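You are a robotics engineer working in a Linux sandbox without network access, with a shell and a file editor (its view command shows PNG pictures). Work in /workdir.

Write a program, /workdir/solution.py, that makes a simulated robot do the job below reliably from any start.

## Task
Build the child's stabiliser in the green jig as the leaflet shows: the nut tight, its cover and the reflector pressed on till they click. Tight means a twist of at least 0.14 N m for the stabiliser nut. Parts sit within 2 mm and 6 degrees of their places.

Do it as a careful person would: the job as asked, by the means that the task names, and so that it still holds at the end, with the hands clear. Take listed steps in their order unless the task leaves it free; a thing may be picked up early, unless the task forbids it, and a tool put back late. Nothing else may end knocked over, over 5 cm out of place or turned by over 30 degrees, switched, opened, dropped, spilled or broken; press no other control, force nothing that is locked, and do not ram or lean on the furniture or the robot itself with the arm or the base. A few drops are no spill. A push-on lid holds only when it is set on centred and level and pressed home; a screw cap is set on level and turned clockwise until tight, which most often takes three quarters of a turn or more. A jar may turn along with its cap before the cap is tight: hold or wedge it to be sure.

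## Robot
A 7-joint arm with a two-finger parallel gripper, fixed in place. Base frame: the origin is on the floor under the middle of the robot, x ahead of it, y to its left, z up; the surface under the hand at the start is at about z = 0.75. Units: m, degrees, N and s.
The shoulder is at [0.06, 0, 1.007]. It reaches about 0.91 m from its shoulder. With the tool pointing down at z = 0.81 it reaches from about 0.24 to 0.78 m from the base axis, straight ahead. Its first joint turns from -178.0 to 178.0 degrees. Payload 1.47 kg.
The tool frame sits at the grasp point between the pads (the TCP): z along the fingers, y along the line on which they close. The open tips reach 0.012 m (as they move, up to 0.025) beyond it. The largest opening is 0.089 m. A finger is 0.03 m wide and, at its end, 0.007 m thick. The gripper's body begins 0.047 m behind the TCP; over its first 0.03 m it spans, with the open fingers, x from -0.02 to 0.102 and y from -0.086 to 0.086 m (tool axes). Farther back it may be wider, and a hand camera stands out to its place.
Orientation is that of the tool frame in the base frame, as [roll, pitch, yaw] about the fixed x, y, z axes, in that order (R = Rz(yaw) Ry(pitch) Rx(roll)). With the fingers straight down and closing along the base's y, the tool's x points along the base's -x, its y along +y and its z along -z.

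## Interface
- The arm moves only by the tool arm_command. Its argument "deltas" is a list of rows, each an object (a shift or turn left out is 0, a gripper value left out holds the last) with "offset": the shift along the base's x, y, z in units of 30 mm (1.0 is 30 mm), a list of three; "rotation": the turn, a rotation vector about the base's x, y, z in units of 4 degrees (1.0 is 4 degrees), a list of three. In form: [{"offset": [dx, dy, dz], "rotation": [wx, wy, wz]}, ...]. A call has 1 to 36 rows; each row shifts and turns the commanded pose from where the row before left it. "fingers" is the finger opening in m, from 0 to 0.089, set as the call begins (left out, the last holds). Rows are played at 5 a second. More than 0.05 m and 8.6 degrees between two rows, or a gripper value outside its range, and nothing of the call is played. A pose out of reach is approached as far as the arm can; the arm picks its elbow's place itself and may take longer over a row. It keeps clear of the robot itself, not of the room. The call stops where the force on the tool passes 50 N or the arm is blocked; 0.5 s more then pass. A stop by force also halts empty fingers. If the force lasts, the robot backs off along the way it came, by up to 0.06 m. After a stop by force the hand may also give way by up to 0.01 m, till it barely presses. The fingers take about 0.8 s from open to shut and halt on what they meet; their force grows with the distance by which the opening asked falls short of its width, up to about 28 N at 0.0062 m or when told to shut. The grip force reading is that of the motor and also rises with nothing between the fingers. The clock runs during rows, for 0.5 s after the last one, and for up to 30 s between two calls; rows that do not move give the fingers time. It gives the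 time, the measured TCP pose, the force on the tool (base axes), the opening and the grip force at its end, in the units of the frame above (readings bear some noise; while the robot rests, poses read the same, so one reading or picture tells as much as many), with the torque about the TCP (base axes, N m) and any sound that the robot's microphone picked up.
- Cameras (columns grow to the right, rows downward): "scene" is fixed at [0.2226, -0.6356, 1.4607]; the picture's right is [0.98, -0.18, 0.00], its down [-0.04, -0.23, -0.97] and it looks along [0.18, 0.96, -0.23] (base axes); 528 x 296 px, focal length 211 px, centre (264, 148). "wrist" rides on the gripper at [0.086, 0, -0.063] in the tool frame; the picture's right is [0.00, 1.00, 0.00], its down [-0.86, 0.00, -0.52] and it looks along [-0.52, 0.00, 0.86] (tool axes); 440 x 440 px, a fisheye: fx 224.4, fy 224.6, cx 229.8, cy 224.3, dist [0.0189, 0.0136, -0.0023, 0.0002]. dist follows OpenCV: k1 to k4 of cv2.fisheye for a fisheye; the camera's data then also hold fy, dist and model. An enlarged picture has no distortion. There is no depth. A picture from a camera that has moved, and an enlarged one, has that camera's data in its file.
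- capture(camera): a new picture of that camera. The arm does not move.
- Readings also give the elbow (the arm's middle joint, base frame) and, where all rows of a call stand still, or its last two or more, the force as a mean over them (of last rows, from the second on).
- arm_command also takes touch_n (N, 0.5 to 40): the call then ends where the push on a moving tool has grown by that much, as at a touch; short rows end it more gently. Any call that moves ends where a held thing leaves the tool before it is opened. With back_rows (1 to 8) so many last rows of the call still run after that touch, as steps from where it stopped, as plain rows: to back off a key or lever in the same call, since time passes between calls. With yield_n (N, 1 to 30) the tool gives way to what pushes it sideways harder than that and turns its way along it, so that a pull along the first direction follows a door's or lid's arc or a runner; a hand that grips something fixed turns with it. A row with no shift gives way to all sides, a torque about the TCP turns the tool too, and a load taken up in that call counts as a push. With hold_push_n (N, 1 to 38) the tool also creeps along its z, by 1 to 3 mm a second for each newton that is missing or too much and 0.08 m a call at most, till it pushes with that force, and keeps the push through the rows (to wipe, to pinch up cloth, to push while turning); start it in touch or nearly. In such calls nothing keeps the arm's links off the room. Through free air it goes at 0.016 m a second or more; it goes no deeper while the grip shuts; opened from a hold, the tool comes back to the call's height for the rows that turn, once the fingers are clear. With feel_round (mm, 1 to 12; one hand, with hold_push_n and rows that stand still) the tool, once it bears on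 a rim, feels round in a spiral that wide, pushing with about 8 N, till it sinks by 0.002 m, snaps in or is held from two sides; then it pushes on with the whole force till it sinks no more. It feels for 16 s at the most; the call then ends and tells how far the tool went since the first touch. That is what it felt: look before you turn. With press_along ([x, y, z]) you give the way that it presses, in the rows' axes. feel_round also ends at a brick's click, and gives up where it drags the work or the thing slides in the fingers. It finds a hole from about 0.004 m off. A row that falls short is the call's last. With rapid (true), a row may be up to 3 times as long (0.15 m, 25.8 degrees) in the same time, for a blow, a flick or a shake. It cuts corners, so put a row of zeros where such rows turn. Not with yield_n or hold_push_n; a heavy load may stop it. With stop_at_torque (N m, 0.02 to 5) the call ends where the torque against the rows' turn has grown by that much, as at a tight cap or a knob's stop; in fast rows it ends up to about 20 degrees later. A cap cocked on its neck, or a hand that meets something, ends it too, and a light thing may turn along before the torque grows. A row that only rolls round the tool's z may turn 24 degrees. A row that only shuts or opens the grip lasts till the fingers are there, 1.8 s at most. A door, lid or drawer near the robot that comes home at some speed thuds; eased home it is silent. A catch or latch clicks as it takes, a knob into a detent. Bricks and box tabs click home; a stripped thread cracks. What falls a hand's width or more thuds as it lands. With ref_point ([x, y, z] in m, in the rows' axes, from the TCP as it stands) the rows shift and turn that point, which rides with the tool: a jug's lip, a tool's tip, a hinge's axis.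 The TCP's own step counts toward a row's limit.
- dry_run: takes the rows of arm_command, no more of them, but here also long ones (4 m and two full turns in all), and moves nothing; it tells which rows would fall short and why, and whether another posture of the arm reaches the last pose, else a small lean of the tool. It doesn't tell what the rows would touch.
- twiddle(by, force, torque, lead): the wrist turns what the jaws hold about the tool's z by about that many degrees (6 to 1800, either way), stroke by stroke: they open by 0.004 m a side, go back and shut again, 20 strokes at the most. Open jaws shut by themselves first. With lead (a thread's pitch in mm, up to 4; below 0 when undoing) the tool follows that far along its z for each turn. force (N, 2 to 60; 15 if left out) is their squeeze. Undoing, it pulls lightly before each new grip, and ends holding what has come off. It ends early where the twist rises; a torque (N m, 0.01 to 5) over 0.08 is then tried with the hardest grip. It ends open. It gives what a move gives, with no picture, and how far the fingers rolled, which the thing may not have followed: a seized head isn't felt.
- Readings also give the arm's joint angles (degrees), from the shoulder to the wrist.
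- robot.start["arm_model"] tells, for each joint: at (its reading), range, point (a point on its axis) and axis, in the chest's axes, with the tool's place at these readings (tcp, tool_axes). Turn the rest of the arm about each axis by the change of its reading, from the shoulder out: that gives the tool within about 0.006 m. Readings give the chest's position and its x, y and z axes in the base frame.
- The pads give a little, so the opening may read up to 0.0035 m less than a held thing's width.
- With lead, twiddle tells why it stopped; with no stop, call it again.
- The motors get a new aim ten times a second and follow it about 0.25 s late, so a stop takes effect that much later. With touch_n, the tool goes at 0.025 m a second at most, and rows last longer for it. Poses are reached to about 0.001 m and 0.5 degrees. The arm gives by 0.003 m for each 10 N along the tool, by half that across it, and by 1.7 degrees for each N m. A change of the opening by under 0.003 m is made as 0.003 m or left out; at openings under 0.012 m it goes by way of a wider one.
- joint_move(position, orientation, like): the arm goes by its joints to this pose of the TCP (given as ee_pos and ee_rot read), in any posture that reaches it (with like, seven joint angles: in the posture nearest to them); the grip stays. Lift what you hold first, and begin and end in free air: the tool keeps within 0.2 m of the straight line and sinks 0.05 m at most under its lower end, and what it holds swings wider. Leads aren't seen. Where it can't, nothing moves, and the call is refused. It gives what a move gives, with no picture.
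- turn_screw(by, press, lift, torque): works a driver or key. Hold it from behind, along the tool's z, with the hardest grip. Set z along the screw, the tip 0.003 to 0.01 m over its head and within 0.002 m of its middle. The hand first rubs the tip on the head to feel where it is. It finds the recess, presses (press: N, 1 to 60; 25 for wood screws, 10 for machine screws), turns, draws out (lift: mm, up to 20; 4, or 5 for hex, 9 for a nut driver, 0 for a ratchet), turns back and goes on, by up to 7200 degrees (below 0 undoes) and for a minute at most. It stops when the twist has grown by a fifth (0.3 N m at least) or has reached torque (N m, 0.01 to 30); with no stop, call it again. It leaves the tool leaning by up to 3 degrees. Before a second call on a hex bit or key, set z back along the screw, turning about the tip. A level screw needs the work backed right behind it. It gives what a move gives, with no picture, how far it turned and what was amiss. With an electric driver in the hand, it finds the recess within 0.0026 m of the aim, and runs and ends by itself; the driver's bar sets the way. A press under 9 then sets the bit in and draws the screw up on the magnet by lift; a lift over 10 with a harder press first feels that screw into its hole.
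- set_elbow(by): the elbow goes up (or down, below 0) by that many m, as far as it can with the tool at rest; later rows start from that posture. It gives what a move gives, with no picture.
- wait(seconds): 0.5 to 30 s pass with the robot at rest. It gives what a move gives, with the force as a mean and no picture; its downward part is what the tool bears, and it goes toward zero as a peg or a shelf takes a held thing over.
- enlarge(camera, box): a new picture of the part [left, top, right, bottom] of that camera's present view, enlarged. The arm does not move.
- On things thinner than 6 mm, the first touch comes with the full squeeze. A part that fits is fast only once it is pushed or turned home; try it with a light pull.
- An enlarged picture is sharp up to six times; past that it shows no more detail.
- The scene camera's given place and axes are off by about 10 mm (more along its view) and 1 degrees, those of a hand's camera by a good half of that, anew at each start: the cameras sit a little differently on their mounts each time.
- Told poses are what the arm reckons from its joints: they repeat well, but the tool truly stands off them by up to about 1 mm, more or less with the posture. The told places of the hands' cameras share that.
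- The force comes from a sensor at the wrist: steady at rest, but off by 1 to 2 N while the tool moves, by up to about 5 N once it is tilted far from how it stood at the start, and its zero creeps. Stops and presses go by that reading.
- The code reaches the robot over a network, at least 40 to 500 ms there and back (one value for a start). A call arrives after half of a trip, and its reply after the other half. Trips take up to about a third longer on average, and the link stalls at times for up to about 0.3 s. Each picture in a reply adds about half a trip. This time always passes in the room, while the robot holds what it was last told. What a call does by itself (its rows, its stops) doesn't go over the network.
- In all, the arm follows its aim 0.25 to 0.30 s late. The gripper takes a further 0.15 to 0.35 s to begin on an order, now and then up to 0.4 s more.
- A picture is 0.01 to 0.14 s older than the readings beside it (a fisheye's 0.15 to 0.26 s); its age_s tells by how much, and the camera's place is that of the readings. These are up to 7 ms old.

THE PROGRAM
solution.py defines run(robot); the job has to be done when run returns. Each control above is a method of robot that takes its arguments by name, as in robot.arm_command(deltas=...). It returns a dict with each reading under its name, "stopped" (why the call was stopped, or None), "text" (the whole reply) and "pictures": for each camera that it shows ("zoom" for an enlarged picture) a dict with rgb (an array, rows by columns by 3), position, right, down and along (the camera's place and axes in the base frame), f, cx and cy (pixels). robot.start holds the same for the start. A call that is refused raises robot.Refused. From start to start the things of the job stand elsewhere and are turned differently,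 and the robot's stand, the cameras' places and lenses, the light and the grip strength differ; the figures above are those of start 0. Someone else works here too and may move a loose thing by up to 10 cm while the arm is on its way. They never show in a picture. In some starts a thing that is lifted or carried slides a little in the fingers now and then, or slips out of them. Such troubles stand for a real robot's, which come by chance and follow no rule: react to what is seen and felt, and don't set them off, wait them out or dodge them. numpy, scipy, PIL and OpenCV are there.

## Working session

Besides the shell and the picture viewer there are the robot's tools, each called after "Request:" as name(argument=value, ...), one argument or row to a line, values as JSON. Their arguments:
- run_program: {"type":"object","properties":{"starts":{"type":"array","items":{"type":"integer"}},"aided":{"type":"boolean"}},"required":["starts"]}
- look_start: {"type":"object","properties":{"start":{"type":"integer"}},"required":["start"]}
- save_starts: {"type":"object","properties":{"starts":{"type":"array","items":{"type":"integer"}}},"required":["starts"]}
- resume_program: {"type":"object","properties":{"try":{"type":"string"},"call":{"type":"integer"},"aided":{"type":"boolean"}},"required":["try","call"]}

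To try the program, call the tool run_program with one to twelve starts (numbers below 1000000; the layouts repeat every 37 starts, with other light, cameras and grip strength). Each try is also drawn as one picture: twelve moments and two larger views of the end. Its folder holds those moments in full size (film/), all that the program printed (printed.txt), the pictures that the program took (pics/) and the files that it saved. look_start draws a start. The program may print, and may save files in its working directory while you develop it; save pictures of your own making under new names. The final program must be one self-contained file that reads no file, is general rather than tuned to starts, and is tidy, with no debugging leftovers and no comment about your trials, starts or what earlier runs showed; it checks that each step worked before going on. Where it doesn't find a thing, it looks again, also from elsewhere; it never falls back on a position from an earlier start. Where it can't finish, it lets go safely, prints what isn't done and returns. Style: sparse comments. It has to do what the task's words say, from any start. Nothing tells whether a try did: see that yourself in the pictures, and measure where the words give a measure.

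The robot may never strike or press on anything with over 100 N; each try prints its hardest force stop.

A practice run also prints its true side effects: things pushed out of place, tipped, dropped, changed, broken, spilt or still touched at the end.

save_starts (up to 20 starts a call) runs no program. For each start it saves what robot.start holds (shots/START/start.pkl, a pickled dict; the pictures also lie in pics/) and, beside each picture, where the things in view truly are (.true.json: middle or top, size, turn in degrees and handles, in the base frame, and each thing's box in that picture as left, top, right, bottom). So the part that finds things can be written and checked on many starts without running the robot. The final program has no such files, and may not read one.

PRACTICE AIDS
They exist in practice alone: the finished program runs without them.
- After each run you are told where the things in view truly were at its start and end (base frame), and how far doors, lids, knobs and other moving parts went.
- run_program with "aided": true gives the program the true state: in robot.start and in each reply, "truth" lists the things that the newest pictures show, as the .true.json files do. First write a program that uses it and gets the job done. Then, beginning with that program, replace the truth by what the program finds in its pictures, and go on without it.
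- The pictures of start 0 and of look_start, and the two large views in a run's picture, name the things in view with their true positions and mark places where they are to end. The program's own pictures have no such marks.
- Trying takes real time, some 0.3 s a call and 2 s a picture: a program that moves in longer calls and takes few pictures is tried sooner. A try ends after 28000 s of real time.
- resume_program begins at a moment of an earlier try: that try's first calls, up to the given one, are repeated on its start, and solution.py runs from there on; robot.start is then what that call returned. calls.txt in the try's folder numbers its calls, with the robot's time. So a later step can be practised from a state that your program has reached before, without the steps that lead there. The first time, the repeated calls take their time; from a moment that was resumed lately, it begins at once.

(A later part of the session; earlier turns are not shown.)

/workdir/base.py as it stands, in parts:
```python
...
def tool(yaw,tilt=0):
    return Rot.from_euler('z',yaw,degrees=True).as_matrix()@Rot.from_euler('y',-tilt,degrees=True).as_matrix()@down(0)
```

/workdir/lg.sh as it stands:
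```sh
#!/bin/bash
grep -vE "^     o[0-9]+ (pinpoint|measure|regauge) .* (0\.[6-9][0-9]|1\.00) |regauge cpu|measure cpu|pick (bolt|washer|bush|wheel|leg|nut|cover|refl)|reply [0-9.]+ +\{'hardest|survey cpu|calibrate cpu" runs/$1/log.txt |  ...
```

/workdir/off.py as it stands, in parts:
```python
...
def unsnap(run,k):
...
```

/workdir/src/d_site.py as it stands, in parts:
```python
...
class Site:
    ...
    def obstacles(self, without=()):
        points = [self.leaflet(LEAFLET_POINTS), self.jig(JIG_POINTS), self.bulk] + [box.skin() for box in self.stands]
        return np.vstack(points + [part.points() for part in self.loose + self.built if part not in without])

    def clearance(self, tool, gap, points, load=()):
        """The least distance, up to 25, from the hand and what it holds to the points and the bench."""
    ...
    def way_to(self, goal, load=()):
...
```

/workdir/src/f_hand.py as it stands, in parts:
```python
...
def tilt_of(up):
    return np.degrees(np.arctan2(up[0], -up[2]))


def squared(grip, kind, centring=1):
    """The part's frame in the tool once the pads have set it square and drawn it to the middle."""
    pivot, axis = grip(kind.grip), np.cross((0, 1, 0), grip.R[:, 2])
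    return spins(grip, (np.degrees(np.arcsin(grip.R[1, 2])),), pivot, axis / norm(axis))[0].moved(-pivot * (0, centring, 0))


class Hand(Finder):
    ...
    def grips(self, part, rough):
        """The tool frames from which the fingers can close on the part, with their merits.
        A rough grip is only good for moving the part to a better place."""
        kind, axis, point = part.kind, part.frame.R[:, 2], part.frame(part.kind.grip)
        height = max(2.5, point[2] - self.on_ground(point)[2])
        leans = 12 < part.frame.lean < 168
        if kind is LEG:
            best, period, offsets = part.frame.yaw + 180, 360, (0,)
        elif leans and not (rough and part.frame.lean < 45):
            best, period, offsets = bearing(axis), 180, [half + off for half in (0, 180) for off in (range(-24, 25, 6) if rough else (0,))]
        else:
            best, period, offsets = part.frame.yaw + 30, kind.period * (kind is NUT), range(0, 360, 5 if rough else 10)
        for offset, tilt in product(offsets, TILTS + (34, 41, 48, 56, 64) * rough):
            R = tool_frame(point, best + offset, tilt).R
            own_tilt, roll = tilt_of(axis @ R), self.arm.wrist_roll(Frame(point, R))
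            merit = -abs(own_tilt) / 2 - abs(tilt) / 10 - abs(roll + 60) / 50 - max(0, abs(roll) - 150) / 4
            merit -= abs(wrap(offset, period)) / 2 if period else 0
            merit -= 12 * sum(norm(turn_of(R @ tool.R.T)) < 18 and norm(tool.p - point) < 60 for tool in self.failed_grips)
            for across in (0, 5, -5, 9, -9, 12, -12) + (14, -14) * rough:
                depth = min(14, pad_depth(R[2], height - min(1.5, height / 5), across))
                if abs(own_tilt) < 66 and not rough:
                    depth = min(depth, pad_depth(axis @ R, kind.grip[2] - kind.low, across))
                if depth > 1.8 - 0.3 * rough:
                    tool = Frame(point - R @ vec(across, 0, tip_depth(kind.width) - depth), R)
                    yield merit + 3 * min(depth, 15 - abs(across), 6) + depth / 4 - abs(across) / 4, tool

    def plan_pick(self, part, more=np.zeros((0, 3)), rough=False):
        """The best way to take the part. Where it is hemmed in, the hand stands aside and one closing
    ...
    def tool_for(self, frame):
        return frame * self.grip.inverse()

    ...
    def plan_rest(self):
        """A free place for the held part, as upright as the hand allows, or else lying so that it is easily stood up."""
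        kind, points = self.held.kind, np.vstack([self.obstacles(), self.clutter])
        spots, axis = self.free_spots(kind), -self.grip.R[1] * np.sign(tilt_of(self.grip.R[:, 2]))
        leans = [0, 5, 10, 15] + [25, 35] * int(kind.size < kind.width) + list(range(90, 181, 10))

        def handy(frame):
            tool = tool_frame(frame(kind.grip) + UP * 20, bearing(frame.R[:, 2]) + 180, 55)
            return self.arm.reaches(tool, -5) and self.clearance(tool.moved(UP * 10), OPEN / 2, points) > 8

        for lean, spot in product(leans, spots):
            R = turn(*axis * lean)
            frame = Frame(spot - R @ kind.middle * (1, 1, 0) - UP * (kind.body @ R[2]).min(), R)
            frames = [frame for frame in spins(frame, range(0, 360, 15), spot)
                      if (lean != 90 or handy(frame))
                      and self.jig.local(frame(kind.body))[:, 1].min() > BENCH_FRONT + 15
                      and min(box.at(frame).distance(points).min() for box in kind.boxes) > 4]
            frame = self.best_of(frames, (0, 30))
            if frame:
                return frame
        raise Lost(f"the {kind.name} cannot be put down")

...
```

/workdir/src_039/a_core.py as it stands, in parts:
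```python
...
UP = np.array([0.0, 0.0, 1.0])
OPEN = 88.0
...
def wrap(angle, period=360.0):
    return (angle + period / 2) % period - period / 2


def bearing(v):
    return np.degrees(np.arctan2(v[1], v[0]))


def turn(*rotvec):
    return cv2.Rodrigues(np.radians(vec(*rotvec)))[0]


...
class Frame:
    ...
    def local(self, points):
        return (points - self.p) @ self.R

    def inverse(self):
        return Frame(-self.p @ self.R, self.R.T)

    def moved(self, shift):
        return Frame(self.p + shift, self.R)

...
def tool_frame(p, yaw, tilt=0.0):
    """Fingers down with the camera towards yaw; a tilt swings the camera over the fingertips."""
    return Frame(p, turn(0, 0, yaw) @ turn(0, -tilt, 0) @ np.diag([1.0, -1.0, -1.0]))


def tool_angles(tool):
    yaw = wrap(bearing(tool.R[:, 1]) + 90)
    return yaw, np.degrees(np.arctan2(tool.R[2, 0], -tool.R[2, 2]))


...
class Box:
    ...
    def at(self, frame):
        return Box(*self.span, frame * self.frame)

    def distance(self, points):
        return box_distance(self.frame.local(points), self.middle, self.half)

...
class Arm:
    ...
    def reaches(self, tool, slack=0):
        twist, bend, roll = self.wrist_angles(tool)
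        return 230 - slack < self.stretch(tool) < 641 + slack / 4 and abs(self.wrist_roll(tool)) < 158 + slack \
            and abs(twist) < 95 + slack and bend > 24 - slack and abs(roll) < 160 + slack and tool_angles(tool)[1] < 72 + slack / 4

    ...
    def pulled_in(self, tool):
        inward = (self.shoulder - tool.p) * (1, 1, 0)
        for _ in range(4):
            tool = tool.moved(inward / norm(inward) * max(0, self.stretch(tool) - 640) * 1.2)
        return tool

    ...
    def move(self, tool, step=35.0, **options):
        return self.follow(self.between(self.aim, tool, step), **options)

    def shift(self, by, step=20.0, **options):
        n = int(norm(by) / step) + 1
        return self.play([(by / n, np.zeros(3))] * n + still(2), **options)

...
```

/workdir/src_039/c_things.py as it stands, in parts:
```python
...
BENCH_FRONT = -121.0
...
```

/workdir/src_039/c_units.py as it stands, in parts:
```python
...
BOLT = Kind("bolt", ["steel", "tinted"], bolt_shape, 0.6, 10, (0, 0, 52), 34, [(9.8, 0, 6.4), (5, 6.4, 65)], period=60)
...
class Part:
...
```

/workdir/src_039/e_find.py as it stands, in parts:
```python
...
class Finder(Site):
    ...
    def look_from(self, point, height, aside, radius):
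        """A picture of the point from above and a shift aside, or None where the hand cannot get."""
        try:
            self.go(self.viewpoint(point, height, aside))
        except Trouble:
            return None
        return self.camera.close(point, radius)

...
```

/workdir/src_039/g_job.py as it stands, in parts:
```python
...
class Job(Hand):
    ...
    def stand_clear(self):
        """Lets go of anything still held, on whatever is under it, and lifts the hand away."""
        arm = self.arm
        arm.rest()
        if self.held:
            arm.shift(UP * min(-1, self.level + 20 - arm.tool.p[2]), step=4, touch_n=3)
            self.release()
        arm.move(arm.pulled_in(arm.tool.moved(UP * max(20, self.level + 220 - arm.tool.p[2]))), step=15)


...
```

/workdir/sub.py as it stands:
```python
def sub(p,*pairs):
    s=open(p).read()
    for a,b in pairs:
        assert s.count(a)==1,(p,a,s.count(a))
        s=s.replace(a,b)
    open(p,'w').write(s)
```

```bash
cd /workdir && ./lg.sh 039_start12 150 | sed -n '1,/insert first/p' | grep -vE "POSTURE| 0\.[0-2][0-9] | 0.00" | head -90
```

```text
 plan_pick cpu 0.2 nut angles [80. 0.] gap 31 room 8.0 pad [5. -0. 21.1]
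 plan_pick cpu 3.5 reflector None
 plan_pick cpu 0.1 reflector angles [110. 0.] gap 37 room 8.0 pad [0. 0. 20.9]
[119s] put_down
 plan_rest cpu 0.1 [-108. -34.9 0.] lean 0 tool [140. 0.]
 push 3 foot [-108.2 -35.2 -0.4] F [0.3 0. 0.1] gap 22.8
 plan_pick cpu 0.2 bolt angles [84. 0.] gap 24 room 8.0 pad [0. 0. 10.9]
[149s] insert bolt
 reply 153.1 stopped in row 11: the held thing left the tool; the commanded pose is now the measured one {} 
 TROUBLE in insert the move ended early s1
[156s] seek bolt
 o011 LOCATE bolt guess [170.3 -58.4 0.] 0.60 [172.3 -56.9 6.] true-est [0.1 -0.5 0.9] tilt 94 est 95
 plan_pick cpu 0.3 nut angles [80. 0.] gap 31 room 8.0 pad [5. -0. 21.1]
 plan_pick cpu 0.1 reflector angles [120. 0.] gap 37 room 8.0 pad [0. 0. 20.9]
 plan_pick cpu 0.1 bolt angles [157. 20.] gap 17 room 8.0 pad [-12. -0. 22.1]
[202s] put_down
 plan_rest cpu 2.3 [175.6 -44.5 9.7] lean 90 tool [120. 15.]
 push 3 foot [176.1 -44.3 6.] F [0.3 0.2 0.5] gap 9.7
[214s] seek bolt
 o015 LOCATE bolt guess [203.2 -52.3 0.] 0.54 [207.6 -52.7 6.] true-est [0.1 0.5 0.9] tilt 94 est 94
 plan_pick cpu 0.0 bolt angles [120. 20.] gap 24 room 7.4 pad [-12. 0. 22.]
[279s] put_down
 plan_rest cpu 2.3 [179. -36.5 9.7] lean 90 tool [104. 15.]
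 push 3 foot [178.8 -36.5 7.9] F [0.5 0.1 -0.7] gap 9.2
[290s] seek bolt
 o019 LOCATE bolt guess [202.9 -51.6 0.] 0.50 [206.7 -52.9 5.2] true-est [-0.1 -1. 1.7] tilt 94 est 97
 o022 measure bolt 0.49 [177.8 -37.6 9.] lean 97 moved [0. -0.2 0.]
 plan_pick cpu 0.0 bolt angles [-73. 0.] gap 24 room 8.0 pad [0. 0. 22.5]
 o023 pinpoint bolt 0.55 [177.5 -37.1 8.5] lean 97 moved [0.2 -1.4 0.5]
 o024 pinpoint bolt 0.58 [177.4 -37.1 8.4] lean 97 moved [-0.2 0.1 0.]
 push 4 tip [223.5 -62.5 -0.] F [0.3 0.1 1.3] gap 23.9
[461s] put_down
 plan_rest cpu 0.8 [175.5 -45.1 9.7] lean 90 tool [-59. 6.]
 push 3 foot [175.7 -44.9 7.6] F [0.3 0. 0.] gap 9.7
[471s] seek bolt
 o025 LOCATE bolt guess [206.4 -52. 0.] 0.58 [209.2 -52.9 6.3] true-est [0.2 -0.3 0.6] tilt 94 est 94
 plan_pick cpu 0.0 bolt angles [121. 20.] gap 24 room 8.0 pad [-12. 0. 21.7]
[612s] put_down
 plan_rest cpu 2.3 [175.6 -44.6 9.7] lean 90 tool [120. 16.]
 push 3 foot [176.2 -44.9 5.8] F [0.6 -0.6 0.9] gap 9.9
[623s] seek bolt
 o031 LOCATE bolt guess [203.4 -53.3 0.] 0.56 [206.8 -53.4 5.8] true-est [0.2 -0.6 1.1] tilt 94 est 95
 plan_pick cpu 0.2 nut angles [80. 0.] gap 31 room 8.0 pad [5. -0. 21.1]
 plan_pick cpu 0.1 reflector angles [120. 0.] gap 37 room 8.0 pad [0. 0. 20.9]
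 o034 measure bolt 0.57 [175.3 -45.5 9.] lean 95 moved [-0. -0.3 -0.3]
 plan_pick cpu 0.0 bolt angles [121. 20.] gap 24 room 7.6 pad [-12. 0. 22.4]
[788s] put_down
 plan_rest cpu 2.2 [175.6 -44.6 9.7] lean 90 tool [120. 15.]
 push 3 foot [175.9 -44.7 7.5] F [0.4 -0.2 0.1] gap 9.2
[799s] seek bolt
 o037 LOCATE bolt guess [204.2 -50.9 0.] 0.57 [207.7 -51.7 6.3] true-est [0.4 -0.2 0.6] tilt 94 est 94
 plan_pick cpu 0.0 bolt angles [118. 20.] gap 24 room 7.5 pad [-12. 0. 21.8]
[1001s] put_down
 plan_rest cpu 1.7 [175.6 -44.8 9.7] lean 90 tool [120. 16.]
 push 3 foot [175. -44.6 5.4] F [0.5 -0.8 1.7] gap 9.7
[1011s] seek bolt
 o046 LOCATE bolt guess [203.1 -51.7 0.] 0.57 [206.4 -52.9 5.8] true-est [0.1 -0.3 1.1] tilt 94 est 94
 reply 1104.0 {'OOR': 'row 1'} [-122. -32. 147. 106. -17. 31. 72.]
 ELBOW [0.1389, 0.233, 1.1741] [0.1872, 0.147, 1.2331] [-98. -51. 117. 105. 31. 34. 40.] [-122. -32. 147. 106. -17. 31. 72.] dt 28.2 moved [-0.1 0.2 0
 o048 LOCATE bolt guess [645.8 89.3 0.] 0.33 [652. 95.9 80.6] true-est [-420.4 209.2 -73.7] tilt 94 est 91
 plan_pick cpu 0.1 bolt angles [-60. -20.] gap 24 room 8.0 pad [12. -0. 21.9]
 ELBOW [0.1261, 0.2899, 0.9929] [0.1089, 0.1771, 1.2409] [-93. -95. 75. 129. 100. 109. -106.] [-89. -36. 97. 131. 64. 55. -99.] dt 1.9 moved [0.2 -0.3
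[1228s] put_down
 plan_rest cpu 0.4 [209.4 -54.4 0.8] lean 5 tool [105. 69.]
 reply 1232.2 {'OOR': 'row 1'} [-141. -29. 152. 110. 39. 57. 48.]
 ELBOW [0.191, 0.229, 1.1451] [0.218, 0.096, 1.24] [-109. -59. 105. 107. 74. 86. 31.] [-141. -29. 152. 110. 39. 57. 48.] dt 4.3 moved [-0.3 0.3 0.4]
 push 3 foot [209.4 -54.5 0.1] F [1.2 -0.4 0.1] gap 9.7
 plan_pick cpu 0.1 bolt angles [67. 0.] gap 24 room 8.0 pad [0. 0. 10.9]
[1266s] insert bolt
 push 4 foot [-0.5 0.3 11.8] F [1.2 -0.6 0.8] gap 9.2
 o061 find_on_axis bolt 0.87 [-0.5 0.3 12.6] lean 0 moved [0.1 -0. -0.]
 plan_pick cpu 0.3 nut angles [80. 0.] gap 31 room 8.0 pad [9. 0. 21.1]
 plan_pick cpu 0.1 reflector angles [120. 0.] gap 37 room 8.0 pad [0. 0. 20.9]
 plan_pick cpu 0.2 washer angles [110. 0.] gap 39 room 7.7 pad [0. 0. 20.4]
[1302s] insert first washer
```

```bash
cd /workdir && python3 - <<'E'
from sub import sub
sub('src/f_hand.py',
('''def squared(grip''','''def standable(kind, own_tilt):
    """Whether a part held at this tilt can be set upright with the camera off the bench."""
    return -30 - kind.grip[2] / 2.5 < own_tilt < 78


def squared(grip'''),
("            merit -= abs(wrap(offset, period)) / 2 if period else 0\n","            merit -= (abs(wrap(offset, period)) / 2 if period else 0) + 15 * (not standable(kind, own_tilt))\n"),
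("""            tool = tool_frame(frame(kind.grip) + UP * 20, bearing(frame.R[:, 2]) + 180, 55)
            return self.arm.reaches(tool, -5) and self.clearance(tool.moved(UP * 10), OPEN / 2, points) > 8
""","""            plan = self.plan_pick(Part(kind, frame))
            return plan and plan.room > 5 and self.arm.reaches(plan.tool, -5) and standable(kind, 1.1 * tilt_of(frame.R[:, 2] @ plan.tool.R))
"""),
("""                      if (lean != 90 or handy(frame))
                      and self.jig.local(frame(kind.body))[:, 1].min() > BENCH_FRONT + 15
                      and min(box.at(frame).distance(points).min() for box in kind.boxes) > 4]
""","""                      if self.jig.local(frame(kind.body))[:, 1].min() > BENCH_FRONT + 15
                      and min(box.at(frame).distance(points).min() for box in kind.boxes) > 4 and (lean != 90 or handy(frame))]
"""))
E
grep -n "TROUBLE" runs/039_start12/log.txt runs/034_start9/log.txt | cut -c1-150
cat > t38.py <<'E'
from off import *
s=unsnap('039_start12',2); arm=s.arm
def stand(F,n=0):
    p=Part(BOLT,F,True); t=time.time(); pl=s.plan_pick(p)
    if pl is None or pl.room<3: pl=max(pl,s.plan_pick(p,rough=True),key=lambda plan: plan.room-plan.rough if plan else -9)
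    if not pl: return 'noplan'
    s.held=p; s.grip=squared(pl.tool.inverse()*F,BOLT); arm.gap=10; arm.tool=pl.tool.moved(UP*20)
    f=s.plan_rest(); print('  ',np.round(tool_angles(pl.tool)),round(pl.room,1),'->',s.jig.local(f.p).round(),round(f.lean),np.round(tool_angles(s.tool_for(f))),round(time.time()-t,1))
    s.held=None
    return n if f.lean<20 or n>3 else stand(f,n+1)
s.loose=[p for p in s.loose if p.kind is not BOLT]; s.failed_grips=[]
for u,v in ((175,-45),(-100,-70),(60,50)):
  for yaw in range(0,360,60):
    R=turn(0,0,s.jig.yaw+yaw)@turn(0,94,0); F=Frame(s.jig(u,v,9)-R[:,2]*30*(u!=175),R)
    if min(b.at(F).distance(s.obstacles()).min() for b in BOLT.boxes)<0: continue
    print(u,v,yaw,stand(F))
s=unsnap('034_start9',2); t=time.time(); print(len(s.way_to(s.failed_grips[-1].moved(UP*31))),time.time()-t)
E
python3 t38.py
```

```text
runs/039_start12/log.txt:28:  TROUBLE in insert the move ended early s1
runs/034_start9/log.txt:14:  TROUBLE in insert the move ended early s1
runs/034_start9/log.txt:156:  TROUBLE in pick there is no free way for the hand s2
runs/034_start9/log.txt:162:  TROUBLE in pick there is no free way for the hand s3Traceback (most recent call last):
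  File "/workdir/t38.py", line 2, in <module>
    s=unsnap('039_start12',2); arm=s.arm
  File "/workdir/off.py", line 57, in unsnap
    s=un(pickle.load(open(f'/workdir/runs/{run}/s{k}.pkl','rb'))); s.camera.arm=s.arm; return s
                     ~~~~^^^^^^^^^^^^^^^^^^^^^^^^^^^^^^^^^^^^^^
FileNotFoundError: [Errno 2] No such file or directory: '/workdir/runs/039_start12/s2.pkl'
```

```bash
cd /workdir && sed -i "s/unsnap('039_start12',2)/unsnap('039_start12',1)/" t38.py && python3 t38.py
```

```text
   [-45. -20.] 8 -> [209. -54.   1.] 5 [105.  69.] 0.7
175 -45 0 0
   [-39.  60.] 0.5 -> [-180.  -53.    0.] 0 [135. -34.] 4.6
175 -45 180 0
   [15.  0.] 8 -> [166. -71.  10.] 90 [135.  -4.] 4.6
   [-45. -20.] 8 -> [207. -53.   0.] 0 [105.  70.] 0.2
175 -45 240 1
   [-105.    0.] 8 -> [170. -55.  10.] 90 [-75.   4.] 3.2
   [105.  60.] 6.2 -> [207. -53.   0.] 0 [-105.  -30.] 0.3
175 -45 300 1
   [135.   0.] 8 -> [-211.  -61.   10.] 90 [150.  -4.] 3.9
   [150.  60.] 8 -> [-198.  -53.    0.] 0 [135. -30.] 0.1
-100 -70 0 1
   [171.  48.] 0.7 -> [-180.  -53.    0.] 0 [137. -46.] 12.3
-100 -70 60 0
   [-45.  60.] 8 -> [-198.  -53.    0.] 0 [135. -34.] 0.2
-100 -70 180 0
   [-165.    0.] 8 -> [-148.  -53.   10.] 90 [135.   4.] 2.1
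   [-45.  60.] 8 -> [-396.  -35.    0.] 0 [150. -30.] 0.1
-100 -70 240 1
   [135.  10.] 2.5 -> [-211.  -61.   10.] 90 [150.   6.] 4.8
   [150.  60.] 8 -> [-198.  -53.    0.] 0 [135. -30.] 0.2
60 50 0 1
   [-33.  45.] 3.9 -> [-180.  -53.    0.] 0 [134. -49.] 1.3
60 50 180 0
16 0.6502344608306885
```

```bash
cd /workdir && python3 - <<'E'
from sub import sub
sub('src/g_job.py',
("""        arm.move(arm.pulled_in(arm.tool.moved(UP * max(20, self.level + 220 - arm.tool.p[2]))), step=15)
""","""        if not (self.leaflet and self.look_from(self.jig(40, -30, 60), 240, np.zeros(3), 120)):
            arm.shift(UP * max(5, self.level + 220 - arm.tool.p[2]), step=5, touch_n=5)
"""))
E
./mk.sh; rm -rf src_040; cp -r src src_040
```

```text
(no output)
```

Request:
run_program(
  starts=[15,16,19,0],
  aided=true,
)

```text
start 15: the program ran to its end; ended at 837 s after 281 calls; force stops 0; side effects: none; picture: runs/040_start15/film.png
truly, at the start (base frame, m): stabiliser axle bolt middle [0.029, 0.728, 0.782], turned -115.0 degrees; stabiliser washer middle [0.425, 0.284, 0.771], turned -39.0 degrees; brass wheel bush middle [0.349, 0.517, 0.767], turned 84.0 degrees; pink stabiliser wheel middle [0.229, 0.796, 0.766], turned -52.0 degrees; stabiliser washer middle [0.461, 0.255, 0.771], turned -39.0 degrees; white stabiliser leg middle [0.545, 0.279, 0.79], turned -47.0 degrees; stabiliser washer middle [0.496, 0.227, 0.771], turned -39.0 degrees; stabiliser nut middle [0.209, 0.627, 0.754], turned -29.0 degrees; black nut cover middle [0.156, 0.554, 0.759], turned -76.0 degrees; stabiliser leaflet middle [0.486, 0.57, 0.883], turned -45.0 degrees; washer peg board middle [0.461, 0.255, 0.762], turned -39.0 degrees; leg rest middle [0.541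, 0.283, 0.778], turned -47.0 degrees
truly, at the end (base frame, m): pink stabiliser wheel middle [0.317, 0.487, 0.788], turned -33.0 degrees; stabiliser washer middle [0.318, 0.488, 0.807], turned -14.0 degrees; white stabiliser leg middle [0.372, 0.434, 0.828], turned -45.0 degrees; stabiliser washer middle [0.318, 0.488, 0.813], turned 6.0 degrees; black nut cover middle [0.318, 0.488, 0.824], turned -81.0 degrees; round orange reflector middle [0.348, 0.458, 0.814], turned 42.0 degrees; stabiliser leaflet middle [0.486, 0.57, 0.883], turned -45.0 degrees; washer peg board middle [0.461, 0.255, 0.762], turned -39.0 degrees; leg rest middle [0.541, 0.283, 0.778], turned -47.0 degrees; reflector rest middle [0.636, 0.325, 0.756], turned -45.0 degrees; hand brush middle [0.743, 0.248, 0.789], turned 50.0 degrees
The stabiliser is built.

start 16: the program ran to its end; ended at 3689 s after 972 calls; force stops 0; side effects: hand brush tipped; hand brush was pushed out of place; picture: runs/040_start16/film.png
truly, at the start (base frame, m): stabiliser axle bolt middle [0.554, 0.299, 0.782], turned -103.0 degrees; stabiliser washer middle [0.619, 0.256, 0.771], turned -55.0 degrees; brass wheel bush middle [0.492, 0.314, 0.767], turned -13.0 degrees; pink stabiliser wheel middle [0.367, 0.803, 0.766], turned -9.0 degrees; stabiliser washer middle [0.644, 0.219, 0.771], turned -55.0 degrees; white stabiliser leg middle [0.669, 0.306, 0.79], turned -48.0 degrees; stabiliser washer middle [0.67, 0.182, 0.771], turned -55.0 degrees; stabiliser nut middle [0.38, 0.536, 0.754], turned 172.0 degrees; black nut cover middle [0.439, 0.416, 0.759], turned -142.0 degrees
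truly, at the end (base frame, m): pink stabiliser wheel middle [0.459, 0.488, 0.788], turned 2.0 degrees; white stabiliser leg middle [0.514, 0.434, 0.828], turned -45.0 degrees; stabiliser washer middle [0.46, 0.487, 0.813], turned -3.0 degrees; black nut cover middle [0.46, 0.488, 0.824], turned -77.0 degrees; leg rest middle [0.665, 0.311, 0.778], turned -48.0 degrees; stabiliser leaflet middle [0.631, 0.56, 0.883], turned -44.0 degrees; washer peg board middle [0.645, 0.219, 0.762], turned -56.0 degrees; reflector rest middle [0.778, 0.325, 0.756], turned -45.0 degrees; hand brush middle [0.807, 0.279, 0.78], turned 71.0 degrees
reflector: the fingers cannot close on the reflector where it lay
reflector: the fingers cannot close on the reflector where it lay
reflector: the fingers cannot close on the reflector where it lay
reflector: the fingers cannot close on the reflector where it lay
reflector: the fingers cannot close on the reflector where it lay
reflector: the reflector is not where it seemed to be
reflector: the fingers cannot close on the reflector where it lay
reflector: the reflector is not where it seemed to be
reflector: the fingers cannot close on the reflector where it lay
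reflector: the fingers cannot close on the reflector where it lay
reflector: the reflector is not where it seemed to be
reflector: the fingers cannot close on the reflector where it lay
reflector: the reflector is not where it seemed to be
reflector: the fingers cannot close on the reflector where it lay
Not done: reflector (reflector: too many attempts)

start 19: the program ran to its end; ended at 832 s after 322 calls; force stops 0; side effects: none; picture: runs/040_start19/film.png
truly, at the start (base frame, m): stabiliser axle bolt middle [0.407, 0.557, 0.782], turned 22.0 degrees; stabiliser washer middle [0.588, 0.255, 0.771], turned -37.0 degrees; brass wheel bush middle [0.329, 0.5, 0.767], turned -134.0 degrees; pink stabiliser wheel middle [0.403, 0.738, 0.766], turned 131.0 degrees; stabiliser washer middle [0.623, 0.228, 0.771], turned -37.0 degrees; white stabiliser leg middle [0.717, 0.282, 0.79], turned -46.0 degrees; stabiliser washer middle [0.659, 0.2, 0.771], turned -37.0 degrees; stabiliser nut middle [0.508, 0.366, 0.754], turned 51.0 degrees; black nut cover middle [0.403, 0.491, 0.759], turned -71.0 degrees; round orange reflector middle [0.854, 0.317, 0.757], turned -148.0 degrees; washer peg board middle [0.623, 0.228, 0.762], turned -37.0 degrees
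truly, at the end (base frame, m): pink stabiliser wheel middle [0.495, 0.452, 0.788], turned 171.0 degrees; white stabiliser leg middle [0.549, 0.399, 0.828], turned -45.0 degrees; stabiliser washer middle [0.495, 0.452, 0.813], turned 19.0 degrees; black nut cover middle [0.495, 0.452, 0.824], turned -55.0 degrees; round orange reflector middle [0.525, 0.422, 0.814], turned -29.0 degrees; washer peg board middle [0.623, 0.228, 0.762], turned -37.0 degrees; stabiliser leaflet middle [0.649, 0.545, 0.883], turned -46.0 degrees; leg rest middle [0.713, 0.286, 0.778], turned -46.0 degrees; reflector rest middle [0.813, 0.29, 0.756], turned -45.0 degrees
nut: the nut sits badly in the fingers
reflector: the reflector is no longer where it was
The stabiliser is built.

start 0: the program ran to its end; ended at 2922 s after 777 calls; force stops 0; side effects: none; picture: runs/040_start0/film.png
truly, at the start (base frame, m): stabiliser axle bolt middle [0.354, 0.504, 0.782], turned -68.0 degrees; brass wheel bush middle [0.424, 0.278, 0.767], turned -174.0 degrees; pink stabiliser wheel middle [0.371, 0.655, 0.766], turned -114.0 degrees; white stabiliser leg middle [0.699, 0.15, 0.79], turned -46.0 degrees; stabiliser nut middle [0.267, 0.482, 0.754], turned 152.0 degrees; black nut cover middle [0.393, 0.458, 0.759], turned -144.0 degrees; round orange reflector middle [0.473, 0.3, 0.765], turned 63.0 degrees; stabiliser leaflet middle [0.625, 0.425, 0.883], turned -44.0 degrees
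truly, at the end (base frame, m): stabiliser axle bolt middle [0.522, 0.374, 0.757], turned 131.0 degrees; stabiliser washer middle [0.576, 0.135, 0.771], turned -44.0 degrees; brass wheel bush middle [0.424, 0.278, 0.767], turned -174.0 degrees; pink stabiliser wheel middle [0.371, 0.655, 0.766], turned -114.0 degrees; stabiliser washer middle [0.608, 0.104, 0.771], turned -44.0 degrees; white stabiliser leg middle [0.699, 0.15, 0.79], turned -46.0 degrees; stabiliser washer middle [0.64, 0.072, 0.771], turned -44.0 degrees; stabiliser nut middle [0.267, 0.482, 0.754], turned 152.0 degrees; black nut cover middle [0.393, 0.458, 0.759], turned -144.0 degrees; round orange reflector middle [0.359, 0.397, 0.757], turned 93.0 degrees; washer peg board middle [0.608, 0.104, 0.762], turned -44.0 degrees; stabiliser leaflet middle [0.626, 0.426, 0.883], turned -44.0 degrees; leg rest middle [0.695, 0.154, 0.778], turned -46.0 degrees; reflector rest middle [0.778, 0.184, 0.756], turned -45.0 degrees
bolt: the move ended early
bolt: the fingers cannot close on the bolt where it lay
bolt: the fingers cannot close on the bolt where it lay
bolt: the fingers cannot close on the bolt where it lay
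bolt: the fingers cannot close on the bolt where it lay
bolt: the fingers cannot close on the bolt where it lay
bolt: the fingers cannot close on the bolt where it lay
bolt: the fingers cannot close on the bolt where it lay
bolt: the fingers cannot close on the bolt where it lay
bolt: the fingers cannot close on the bolt where it lay
bolt: the fingers cannot close on the bolt where it lay
bolt: the fingers cannot close on the bolt where it lay
bolt: the fingers cannot close on the bolt where it lay
bolt: the bolt is not where it seemed to be
Not done: bolt, first washer, bush, wheel, second washer, leg, third washer, nut, cover, reflector (bolt: too many attempts)
```

```bash
cd /workdir; ./lg.sh 040_start16 150 | sed -n '/press_home cover/,$p' | grep -vE "POSTURE| 0\.[0-2][0-9] | 0.00" | head -40; echo; ./lg.sh 040_start0 150 | grep -vE "POSTURE| 0\.[0-2][0-9] | 0.00" | head -50
```

```text
[700s] press_home cover
 plan_pick cpu 0.1 reflector None
 plan_pick cpu 1.8 reflector None
[706s] drag reflector
 plan_drag cpu 1.9 (array([60., 52.]), array([36.8, -25.9, 0.]))
 push 4 tip [324.4 198.4 26.1] F [0.2 -0.2 1.2] gap 0.0
 push 15 tip [359.9 172.1 25.5] F [0.1 0.6 -1.1] gap 0.0
 TROUBLE in pick the fingers cannot close on the reflector where it lay s1
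[728s] seek reflector
 o082 LOCATE reflector guess [323.6 189.9 0.] 0.52 [321.7 190.5 7.4] true-est [-0.7 0.6 -0.6] tilt 27 est 29
 plan_pick cpu 0.0 reflector None
 plan_pick cpu 1.9 reflector None
[778s] drag reflector
 plan_drag cpu 2.3 (array([60., 60.]), array([36.8, -25.9, 0.]))
 push 4 tip [322.7 204.8 29.6] F [1. 1. 0.8] gap 0.0
 push 15 tip [359.8 178. 28.9] F [0.5 0.6 -1.] gap 0.0
 TROUBLE in pick the fingers cannot close on the reflector where it lay s2
[802s] seek reflector
 o084 LOCATE reflector guess [327.4 188.3 0.] 0.60 [325. 188.5 7.] true-est [-0.6 0.4 -0.1] tilt 27 est 26
 plan_pick cpu 0.0 reflector None
 plan_pick cpu 1.8 reflector None
[852s] drag reflector
 plan_drag cpu 10.8 None
 TROUBLE in pick the fingers cannot close on the reflector where it lay s3
[867s] seek reflector
 o086 LOCATE reflector guess [326.5 188.5 0.] 0.58 [324.8 188.5 6.8] true-est [-0.5 0.2 0.1] tilt 27 est 26
 plan_pick cpu 0.0 reflector None
 plan_pick cpu 2.7 reflector None
[1110s] drag reflector
 plan_drag cpu 13.7 None
 TROUBLE in pick the fingers cannot close on the reflector where it lay s4
[1128s] seek reflector
 o092 LOCATE reflector guess [327.4 188.4 0.] 0.57 [325.6 189.2 4.9] true-est [-1.5 0.3 2.] tilt 27 est 24
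 plan_pick cpu 0.0 reflector None
 plan_pick cpu 2.1 reflector None
[1318s] drag reflector
 plan_drag cpu 2.5 (array([60., 60.]), array([36.8, -25.9, 0.]))
 push 4 tip [326. 204.6 29.3] F [1.1 1.1 0.2] gap 0.0
 push 15 tip [362.8 178.1 29.2] F [0.9 0.9 -1.] gap 0.0
 TROUBLE in pick the fingers cannot close on the reflector where it lay s5

 plan_pick cpu 0.1 cover angles [110. 0.] gap 40 room 8.0 pad [0. 0. 17.9]
 plan_pick cpu 0.1 reflector angles [100. 0.] gap 37 room 8.0 pad [0. 0. 20.9]
[123s] put_down
 plan_rest cpu 0.2 [-108. -34.9 0.] lean 0 tool [130. 0.]
 push 3 foot [-107.4 -34.6 1.3] F [0.1 -0.1 0.1] gap 22.9
 plan_pick cpu 0.2 bolt angles [122. 0.] gap 24 room 8.0 pad [0. 0. 10.9]
[151s] insert bolt
 reply 154.7 stopped in row 13: the held thing left the tool; the commanded pose is now the measured one {} 
 TROUBLE in insert the move ended early s1
 o012 check_assembly bolt 0.33 [-0.6 2.9 9.8] lean 19 moved [-2.8 0.7 3.8]
[169s] seek bolt
 o013 LOCATE bolt guess [19.7 63.6 0.] 0.50 [23.2 65.7 10.4] true-est [-1.8 -1.7 -3.4] tilt 94 est 91
 plan_pick cpu 0.2 cover angles [110. 0.] gap 40 room 8.0 pad [0. 0. 17.9]
 plan_pick cpu 0.1 reflector angles [110. 0.] gap 37 room 8.0 pad [0. 0. 20.9]
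 o014 measure bolt 0.57 [-9. 66. 11.] lean 91 moved [0. -0.1 0.]
 plan_pick cpu 0.2 bolt None
 plan_pick cpu 20.7 bolt None
[217s] drag bolt
 plan_drag cpu 0.4 (array([120., 0.]), array([14.3, -20.5, 0.]))
 push 4 tip [-3. 63.3 17.2] F [0.3 0.4 0.3] gap 0.0
 push 15 tip [11.5 42.5 16.9] F [0.1 0. 0.] gap 0.0
 TROUBLE in pick the fingers cannot close on the bolt where it lay s2
[256s] seek bolt
 o015 LOCATE bolt guess [20.3 63.3 0.] 0.67 [23.3 63.7 6.8] true-est [-0.5 -0.2 0.3] tilt 94 est 94
 plan_pick cpu 0.2 cover angles [110. 0.] gap 40 room 8.0 pad [0. 0. 17.9]
 plan_pick cpu 0.1 reflector angles [110. 0.] gap 37 room 8.0 pad [0. 0. 20.9]
 plan_pick cpu 0.1 bolt None
 plan_pick cpu 11.6 bolt None
[302s] drag bolt
 plan_drag cpu 0.3 (array([-15., 10.]), array([14.3, -20.5, 0.]))
 push 4 tip [10. 69.8 20.1] F [0.2 -0.3 0.8] gap 0.0
 push 15 tip [23.7 49. 19.8] F [0.4 -0.4 -0.1] gap 0.0
 TROUBLE in pick the fingers cannot close on the bolt where it lay s3
[330s] seek bolt
 o017 LOCATE bolt guess [20. 64.2 0.] 0.67 [23.4 63.7 6.7] true-est [-0.5 -0.1 0.4] tilt 94 est 94
 plan_pick cpu 0.2 cover angles [110. 0.] gap 40 room 8.0 pad [0. 0. 17.9]
 plan_pick cpu 0.1 reflector angles [110. 0.] gap 37 room 8.0 pad [0. 0. 20.9]
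 plan_pick cpu 0.1 bolt None
 plan_pick cpu 13.0 bolt None
[371s] drag bolt
 plan_drag cpu 0.3 (array([-15., 10.]), array([14.3, -20.5, 0.]))
 push 4 tip [10. 69.8 20.] F [0.6 0.1 0.3] gap 0.0
 push 15 tip [23.8 49.8 20.1] F [0.5 -0.2 0.3] gap 0.0
 TROUBLE in pick the fingers cannot close on the bolt where it lay s4
[398s] seek bolt
 o019 LOCATE bolt guess [20.4 64.4 0.] 0.67 [23.3 63.7 6.3] true-est [-0.5 -0.2 0.8] tilt 94 est 94
 o021 LOCATE bolt guess [-141.5 134. 0.] 0.34 [-142.6 120.9 3.8] true-est [76.4 -157.9 3.3] tilt 94 est 89
 plan_pick cpu 0.3 cover angles [110. 0.] gap 40 room 8.0 pad [0. 0. 17.9]
 plan_pick cpu 0.2 reflector angles [110. 0.] gap 37 room 8.0 pad [0. 0. 20.9]
 plan_pick cpu 0.1 bolt None
```

View /workdir/runs/040_start0/film.png

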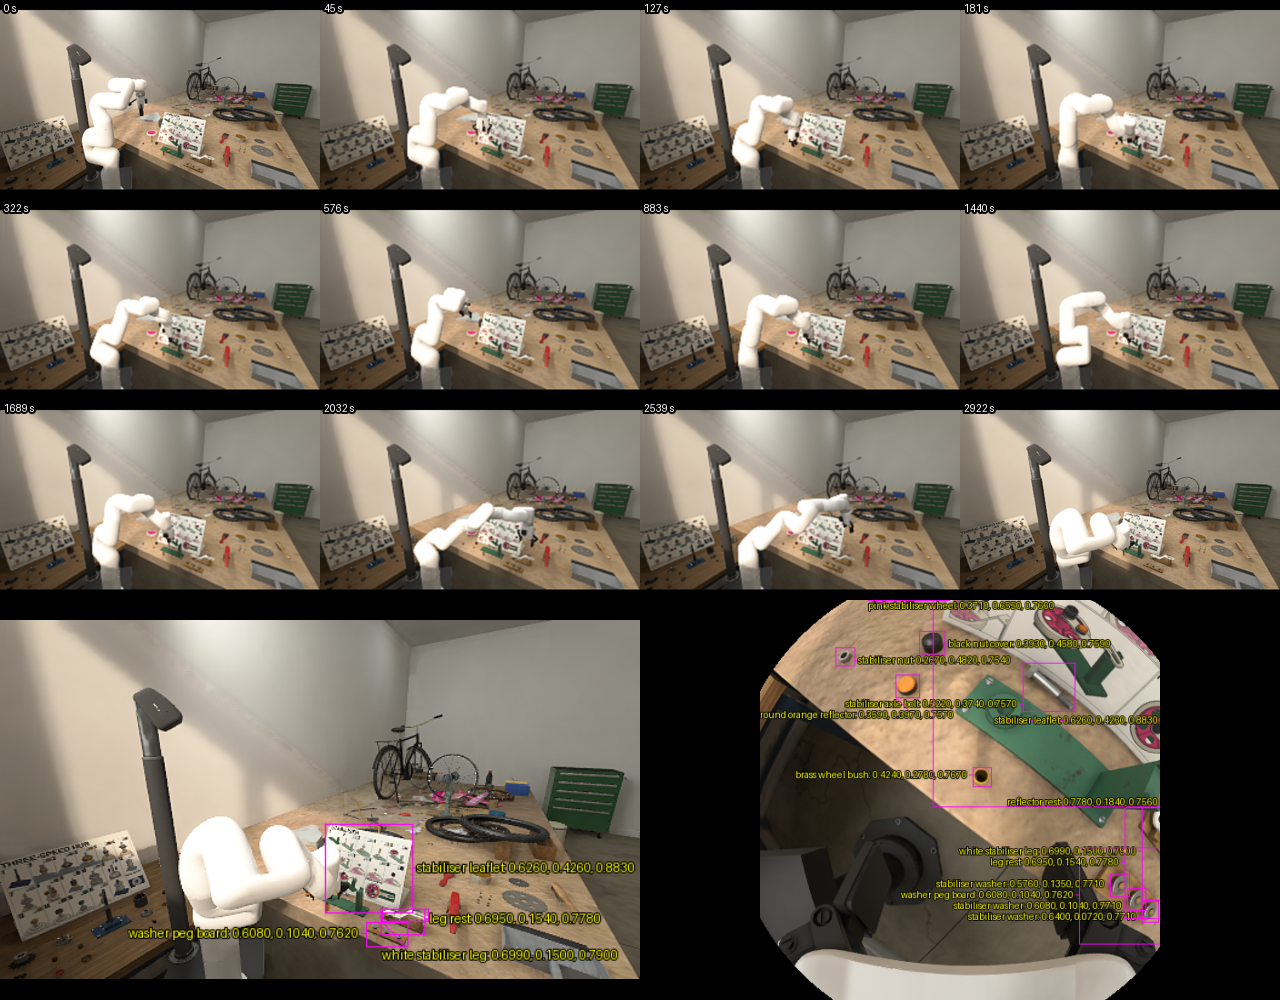

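```bash
cd /workdir && grep -nE "LOCATE|TROUBLE|push|reply|drag cpu|plan_pick|ELBOW" runs/040_start16/log.txt | sed -n '/ s5$/,$p' | grep -vE " 0\.[0-2][0-9] | 0.00" | sed 's/  */ /g' | cut -c1-150 | head -60
```

```text
233: TROUBLE in pick the fingers cannot close on the reflector where it lay s5
235: o097 LOCATE reflector guess [329.3 188.4 0. ] 0.55 [327.3 187.3 7.6] true-est [-0.4 -0.1 -0.8] tilt 27 est 29
236: o098 LOCATE reflector guess [338.2 4. 0. ] 0.33 [338.9 -4.2 17.7] lean 87
237: o099 LOCATE reflector guess [278.5 -45.6 0. ] 0.39 [294.2 -38. 68.7] lean 123
240: TROUBLE in measure the reflector is not where it seemed to be s6
241: TROUBLE in pick the reflector is not where it seemed to be 
243: o101 LOCATE reflector guess [292.8 -69. 0. ] 0.34 [288.7 -48.1 41.1] lean 112
245: o102 LOCATE reflector guess [279. -46. 0.] 0.30 [279.4 -47.6 11.5] lean 46
246: o103 LOCATE reflector guess [258.1 -62.6 0. ] 0.34 [263.3 -62.6 0.5] lean 107
248: o105 LOCATE reflector guess [160.2 -24.2 8. ] 0.41 [184.8 -6.3 67.8] lean 72
251: reply 1794.7 {'OOR': 'row 1'} [ 49. 36. -14. 93. -26. 57. 110.]
252: ELBOW [0.1251, 0.2632, 1.13] [0.2089, 0.154, 1.2141] [ 86. 61. -67. 93. 29. 57. 77.] [ 49. 36. -14. 93. -26. 57. 110.] dt 2.2 moved [0.1 0.6 1.4]
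254: o108 LOCATE reflector guess [290.6 123.6 0. ] 0.86 [288. 125.7 9.2] true-est [ 0. 0.7 -0.3] tilt 168 est 168
258: plan_pick cpu 0.0 reflector None
259: plan_pick cpu 0.5 reflector None
261: plan_drag cpu 12.0 None
262: TROUBLE in pick the fingers cannot close on the reflector where it lay s7
266: o111 LOCATE reflector guess [200.2 18.1 0. ] 0.37 [216.8 10.1 9.8] lean 104
271: o115 LOCATE reflector guess [278.3 -45.9 0. ] 0.40 [294.7 -34.3 64. ] lean 124
274: o117 LOCATE reflector guess [292.6 -69. 0. ] 0.30 [280.9 -48.4 10.2] lean 45
279: TROUBLE in measure the reflector is not where it seemed to be s8
280: TROUBLE in pick the reflector is not where it seemed to be 
282: o120 LOCATE reflector guess [291. 127.5 0. ] 0.62 [288.1 125.3 10.6] true-est [ 0.1 1.1 -1.7] tilt 168 est 165
287: plan_pick cpu 0.0 reflector None
288: plan_pick cpu 0.8 reflector None
290: plan_drag cpu 9.9 None
291: TROUBLE in pick the fingers cannot close on the reflector where it lay s9
293: o122 LOCATE reflector guess [288.5 126.6 0. ] 0.89 [288.2 126.1 8.9] true-est [-0.5 0.6 -0. ] tilt 168 est 170
297: plan_pick cpu 0.3 reflector None
298: plan_pick cpu 4.2 reflector None
300: plan_drag cpu 9.0 None
301: TROUBLE in pick the fingers cannot close on the reflector where it lay s10
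304: o124 LOCATE reflector guess [339. -19.6 0. ] 0.31 [339. 5.6 45.3] lean 93
307: o127 LOCATE reflector guess [258.3 -61.9 0. ] 0.31 [279.2 -65.7 0.5] lean 109
315: TROUBLE in measure the reflector is not where it seemed to be s11
316: TROUBLE in pick the reflector is not where it seemed to be 
321: o135 LOCATE reflector guess [278.1 -44.8 0. ] 0.34 [288.8 -30.5 59.3] lean 123
322: o136 LOCATE reflector guess [339.3 3.9 0. ] 0.33 [338.3 5.1 50.7] lean 98
324: o137 LOCATE reflector guess [339.7 25.5 0. ] 0.30 [330.1 29.2 23.6] lean 80
327: o139 LOCATE reflector guess [203.3 4.8 0. ] 0.32 [216.2 9.8 10.3] lean 105
331: o142 LOCATE reflector guess [291.2 123. 0. ] 0.80 [287.9 125.6 9. ] true-est [ 0.1 0.7 -0.1] tilt 168 est 169
335: plan_pick cpu 0.4 reflector None
336: plan_pick cpu 4.3 reflector None
338: plan_drag cpu 11.5 None
339: TROUBLE in pick the fingers cannot close on the reflector where it lay s12
344: o147 LOCATE reflector guess [201.6 22.9 0. ] 0.30 [221.2 29.3 10.7] lean 85
352: TROUBLE in measure the reflector is not where it seemed to be s13
353: TROUBLE in pick the reflector is not where it seemed to be 
359: o155 LOCATE reflector guess [343.4 -75.2 0. ] 0.34 [340.6 -94.1 59.1] lean 80
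360: o156 LOCATE reflector guess [288.7 127.3 0. ] 0.81 [287.9 125.6 9.2] true-est [ 0.1 0.7 -0.3] tilt 168 est 169
364: plan_pick cpu 0.4 reflector None
365: plan_pick cpu 4.1 reflector None
367: plan_drag cpu 11.4 None
368: TROUBLE in pick the fingers cannot close on the reflector where it lay s14
```

```bash
cd /workdir && sed -n 233,244p runs/040_start16/log.txt | cut -c1-170; ls runs/040_start16/pics | tail -3; ls runs/040_start16/pics | wc -l; awk '$2>1340 && $2<1640' runs/040_start16/calls.txt | awk '{printf "%s:%s:%s ", $1,int($2),substr($4,1,3)}'
```

```text
  TROUBLE in pick the fingers cannot close on the reflector where it lay s5
[1343s] seek reflector
     o097 LOCATE reflector guess [329.3 188.4   0. ] 0.55 [327.3 187.3   7.6] true-est [-0.4 -0.1 -0.8] tilt 27 est 29
     o098 LOCATE reflector guess [338.2   4.    0. ] 0.33 [338.9  -4.2  17.7] lean 87
     o099 LOCATE reflector guess [278.5 -45.6   0. ] 0.39 [294.2 -38.   68.7] lean 123
[1532s] pick reflector
     o100 measure reflector 0.18 [294.8 -35.2  72.7] lean 123 moved [0.3 0.5 0.1]
  TROUBLE in measure the reflector is not where it seemed to be s6
  TROUBLE in pick the reflector is not where it seemed to be 
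[1542s] seek reflector
     o101 LOCATE reflector guess [292.8 -69.    0. ] 0.34 [288.7 -48.1  41.1] lean 112
      POSTURE False [ 96.  31. -60. 128.  -3.  22.  68.] [-55.  33. 111.]
997_zoom.png
999_zoom.json
999_zoom.png
806
444:1340:arm 445:1341:wai 446:1342:arm 447:1346:arm 448:1349:arm 449:1350:arm 450:1350:enl 451:1354:arm 452:1354:enl 453:1356:arm 454:1356:enl 455:1359:arm 456:1359:enl 457:1392:arm 458:1392:enl 459:1395:arm 460:1395:enl 461:1398:arm 462:1398:enl 463:1402:arm 464:1402:enl 465:1406:arm 466:1406:enl 467:1409:arm 468:1409:enl 469:1413:arm 470:1413:enl 471:1449:arm 472:1450:enl 473:1455:arm 474:1455:enl 475:1458:arm 476:1458:enl 477:1492:arm 478:1492:enl 479:1497:arm 480:1498:enl 481:1502:arm 482:1502:enl 483:1507:arm 484:1507:enl 485:1511:arm 486:1511:enl 487:1514:arm 488:1514:enl 489:1517:arm 490:1517:enl 491:1520:arm 492:1520:enl 493:1524:arm 494:1524:enl 495:1527:arm 496:1528:enl 497:1532:arm 498:1532:enl 499:1540:arm 500:1540:enl 501:1541:wai 502:1543:arm 503:1545:arm 504:1545:enl 505:1549:arm 506:1549:enl 507:1554:arm 508:1554:enl 509:1558:arm 510:1558:enl 511:1591:arm 512:1591:enl 513:1596:arm 514:1596:enl 515:1601:arm 516:1601:enl 517:1604:arm 518:1604:enl 519:1637:arm 520:1637:enl 
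```

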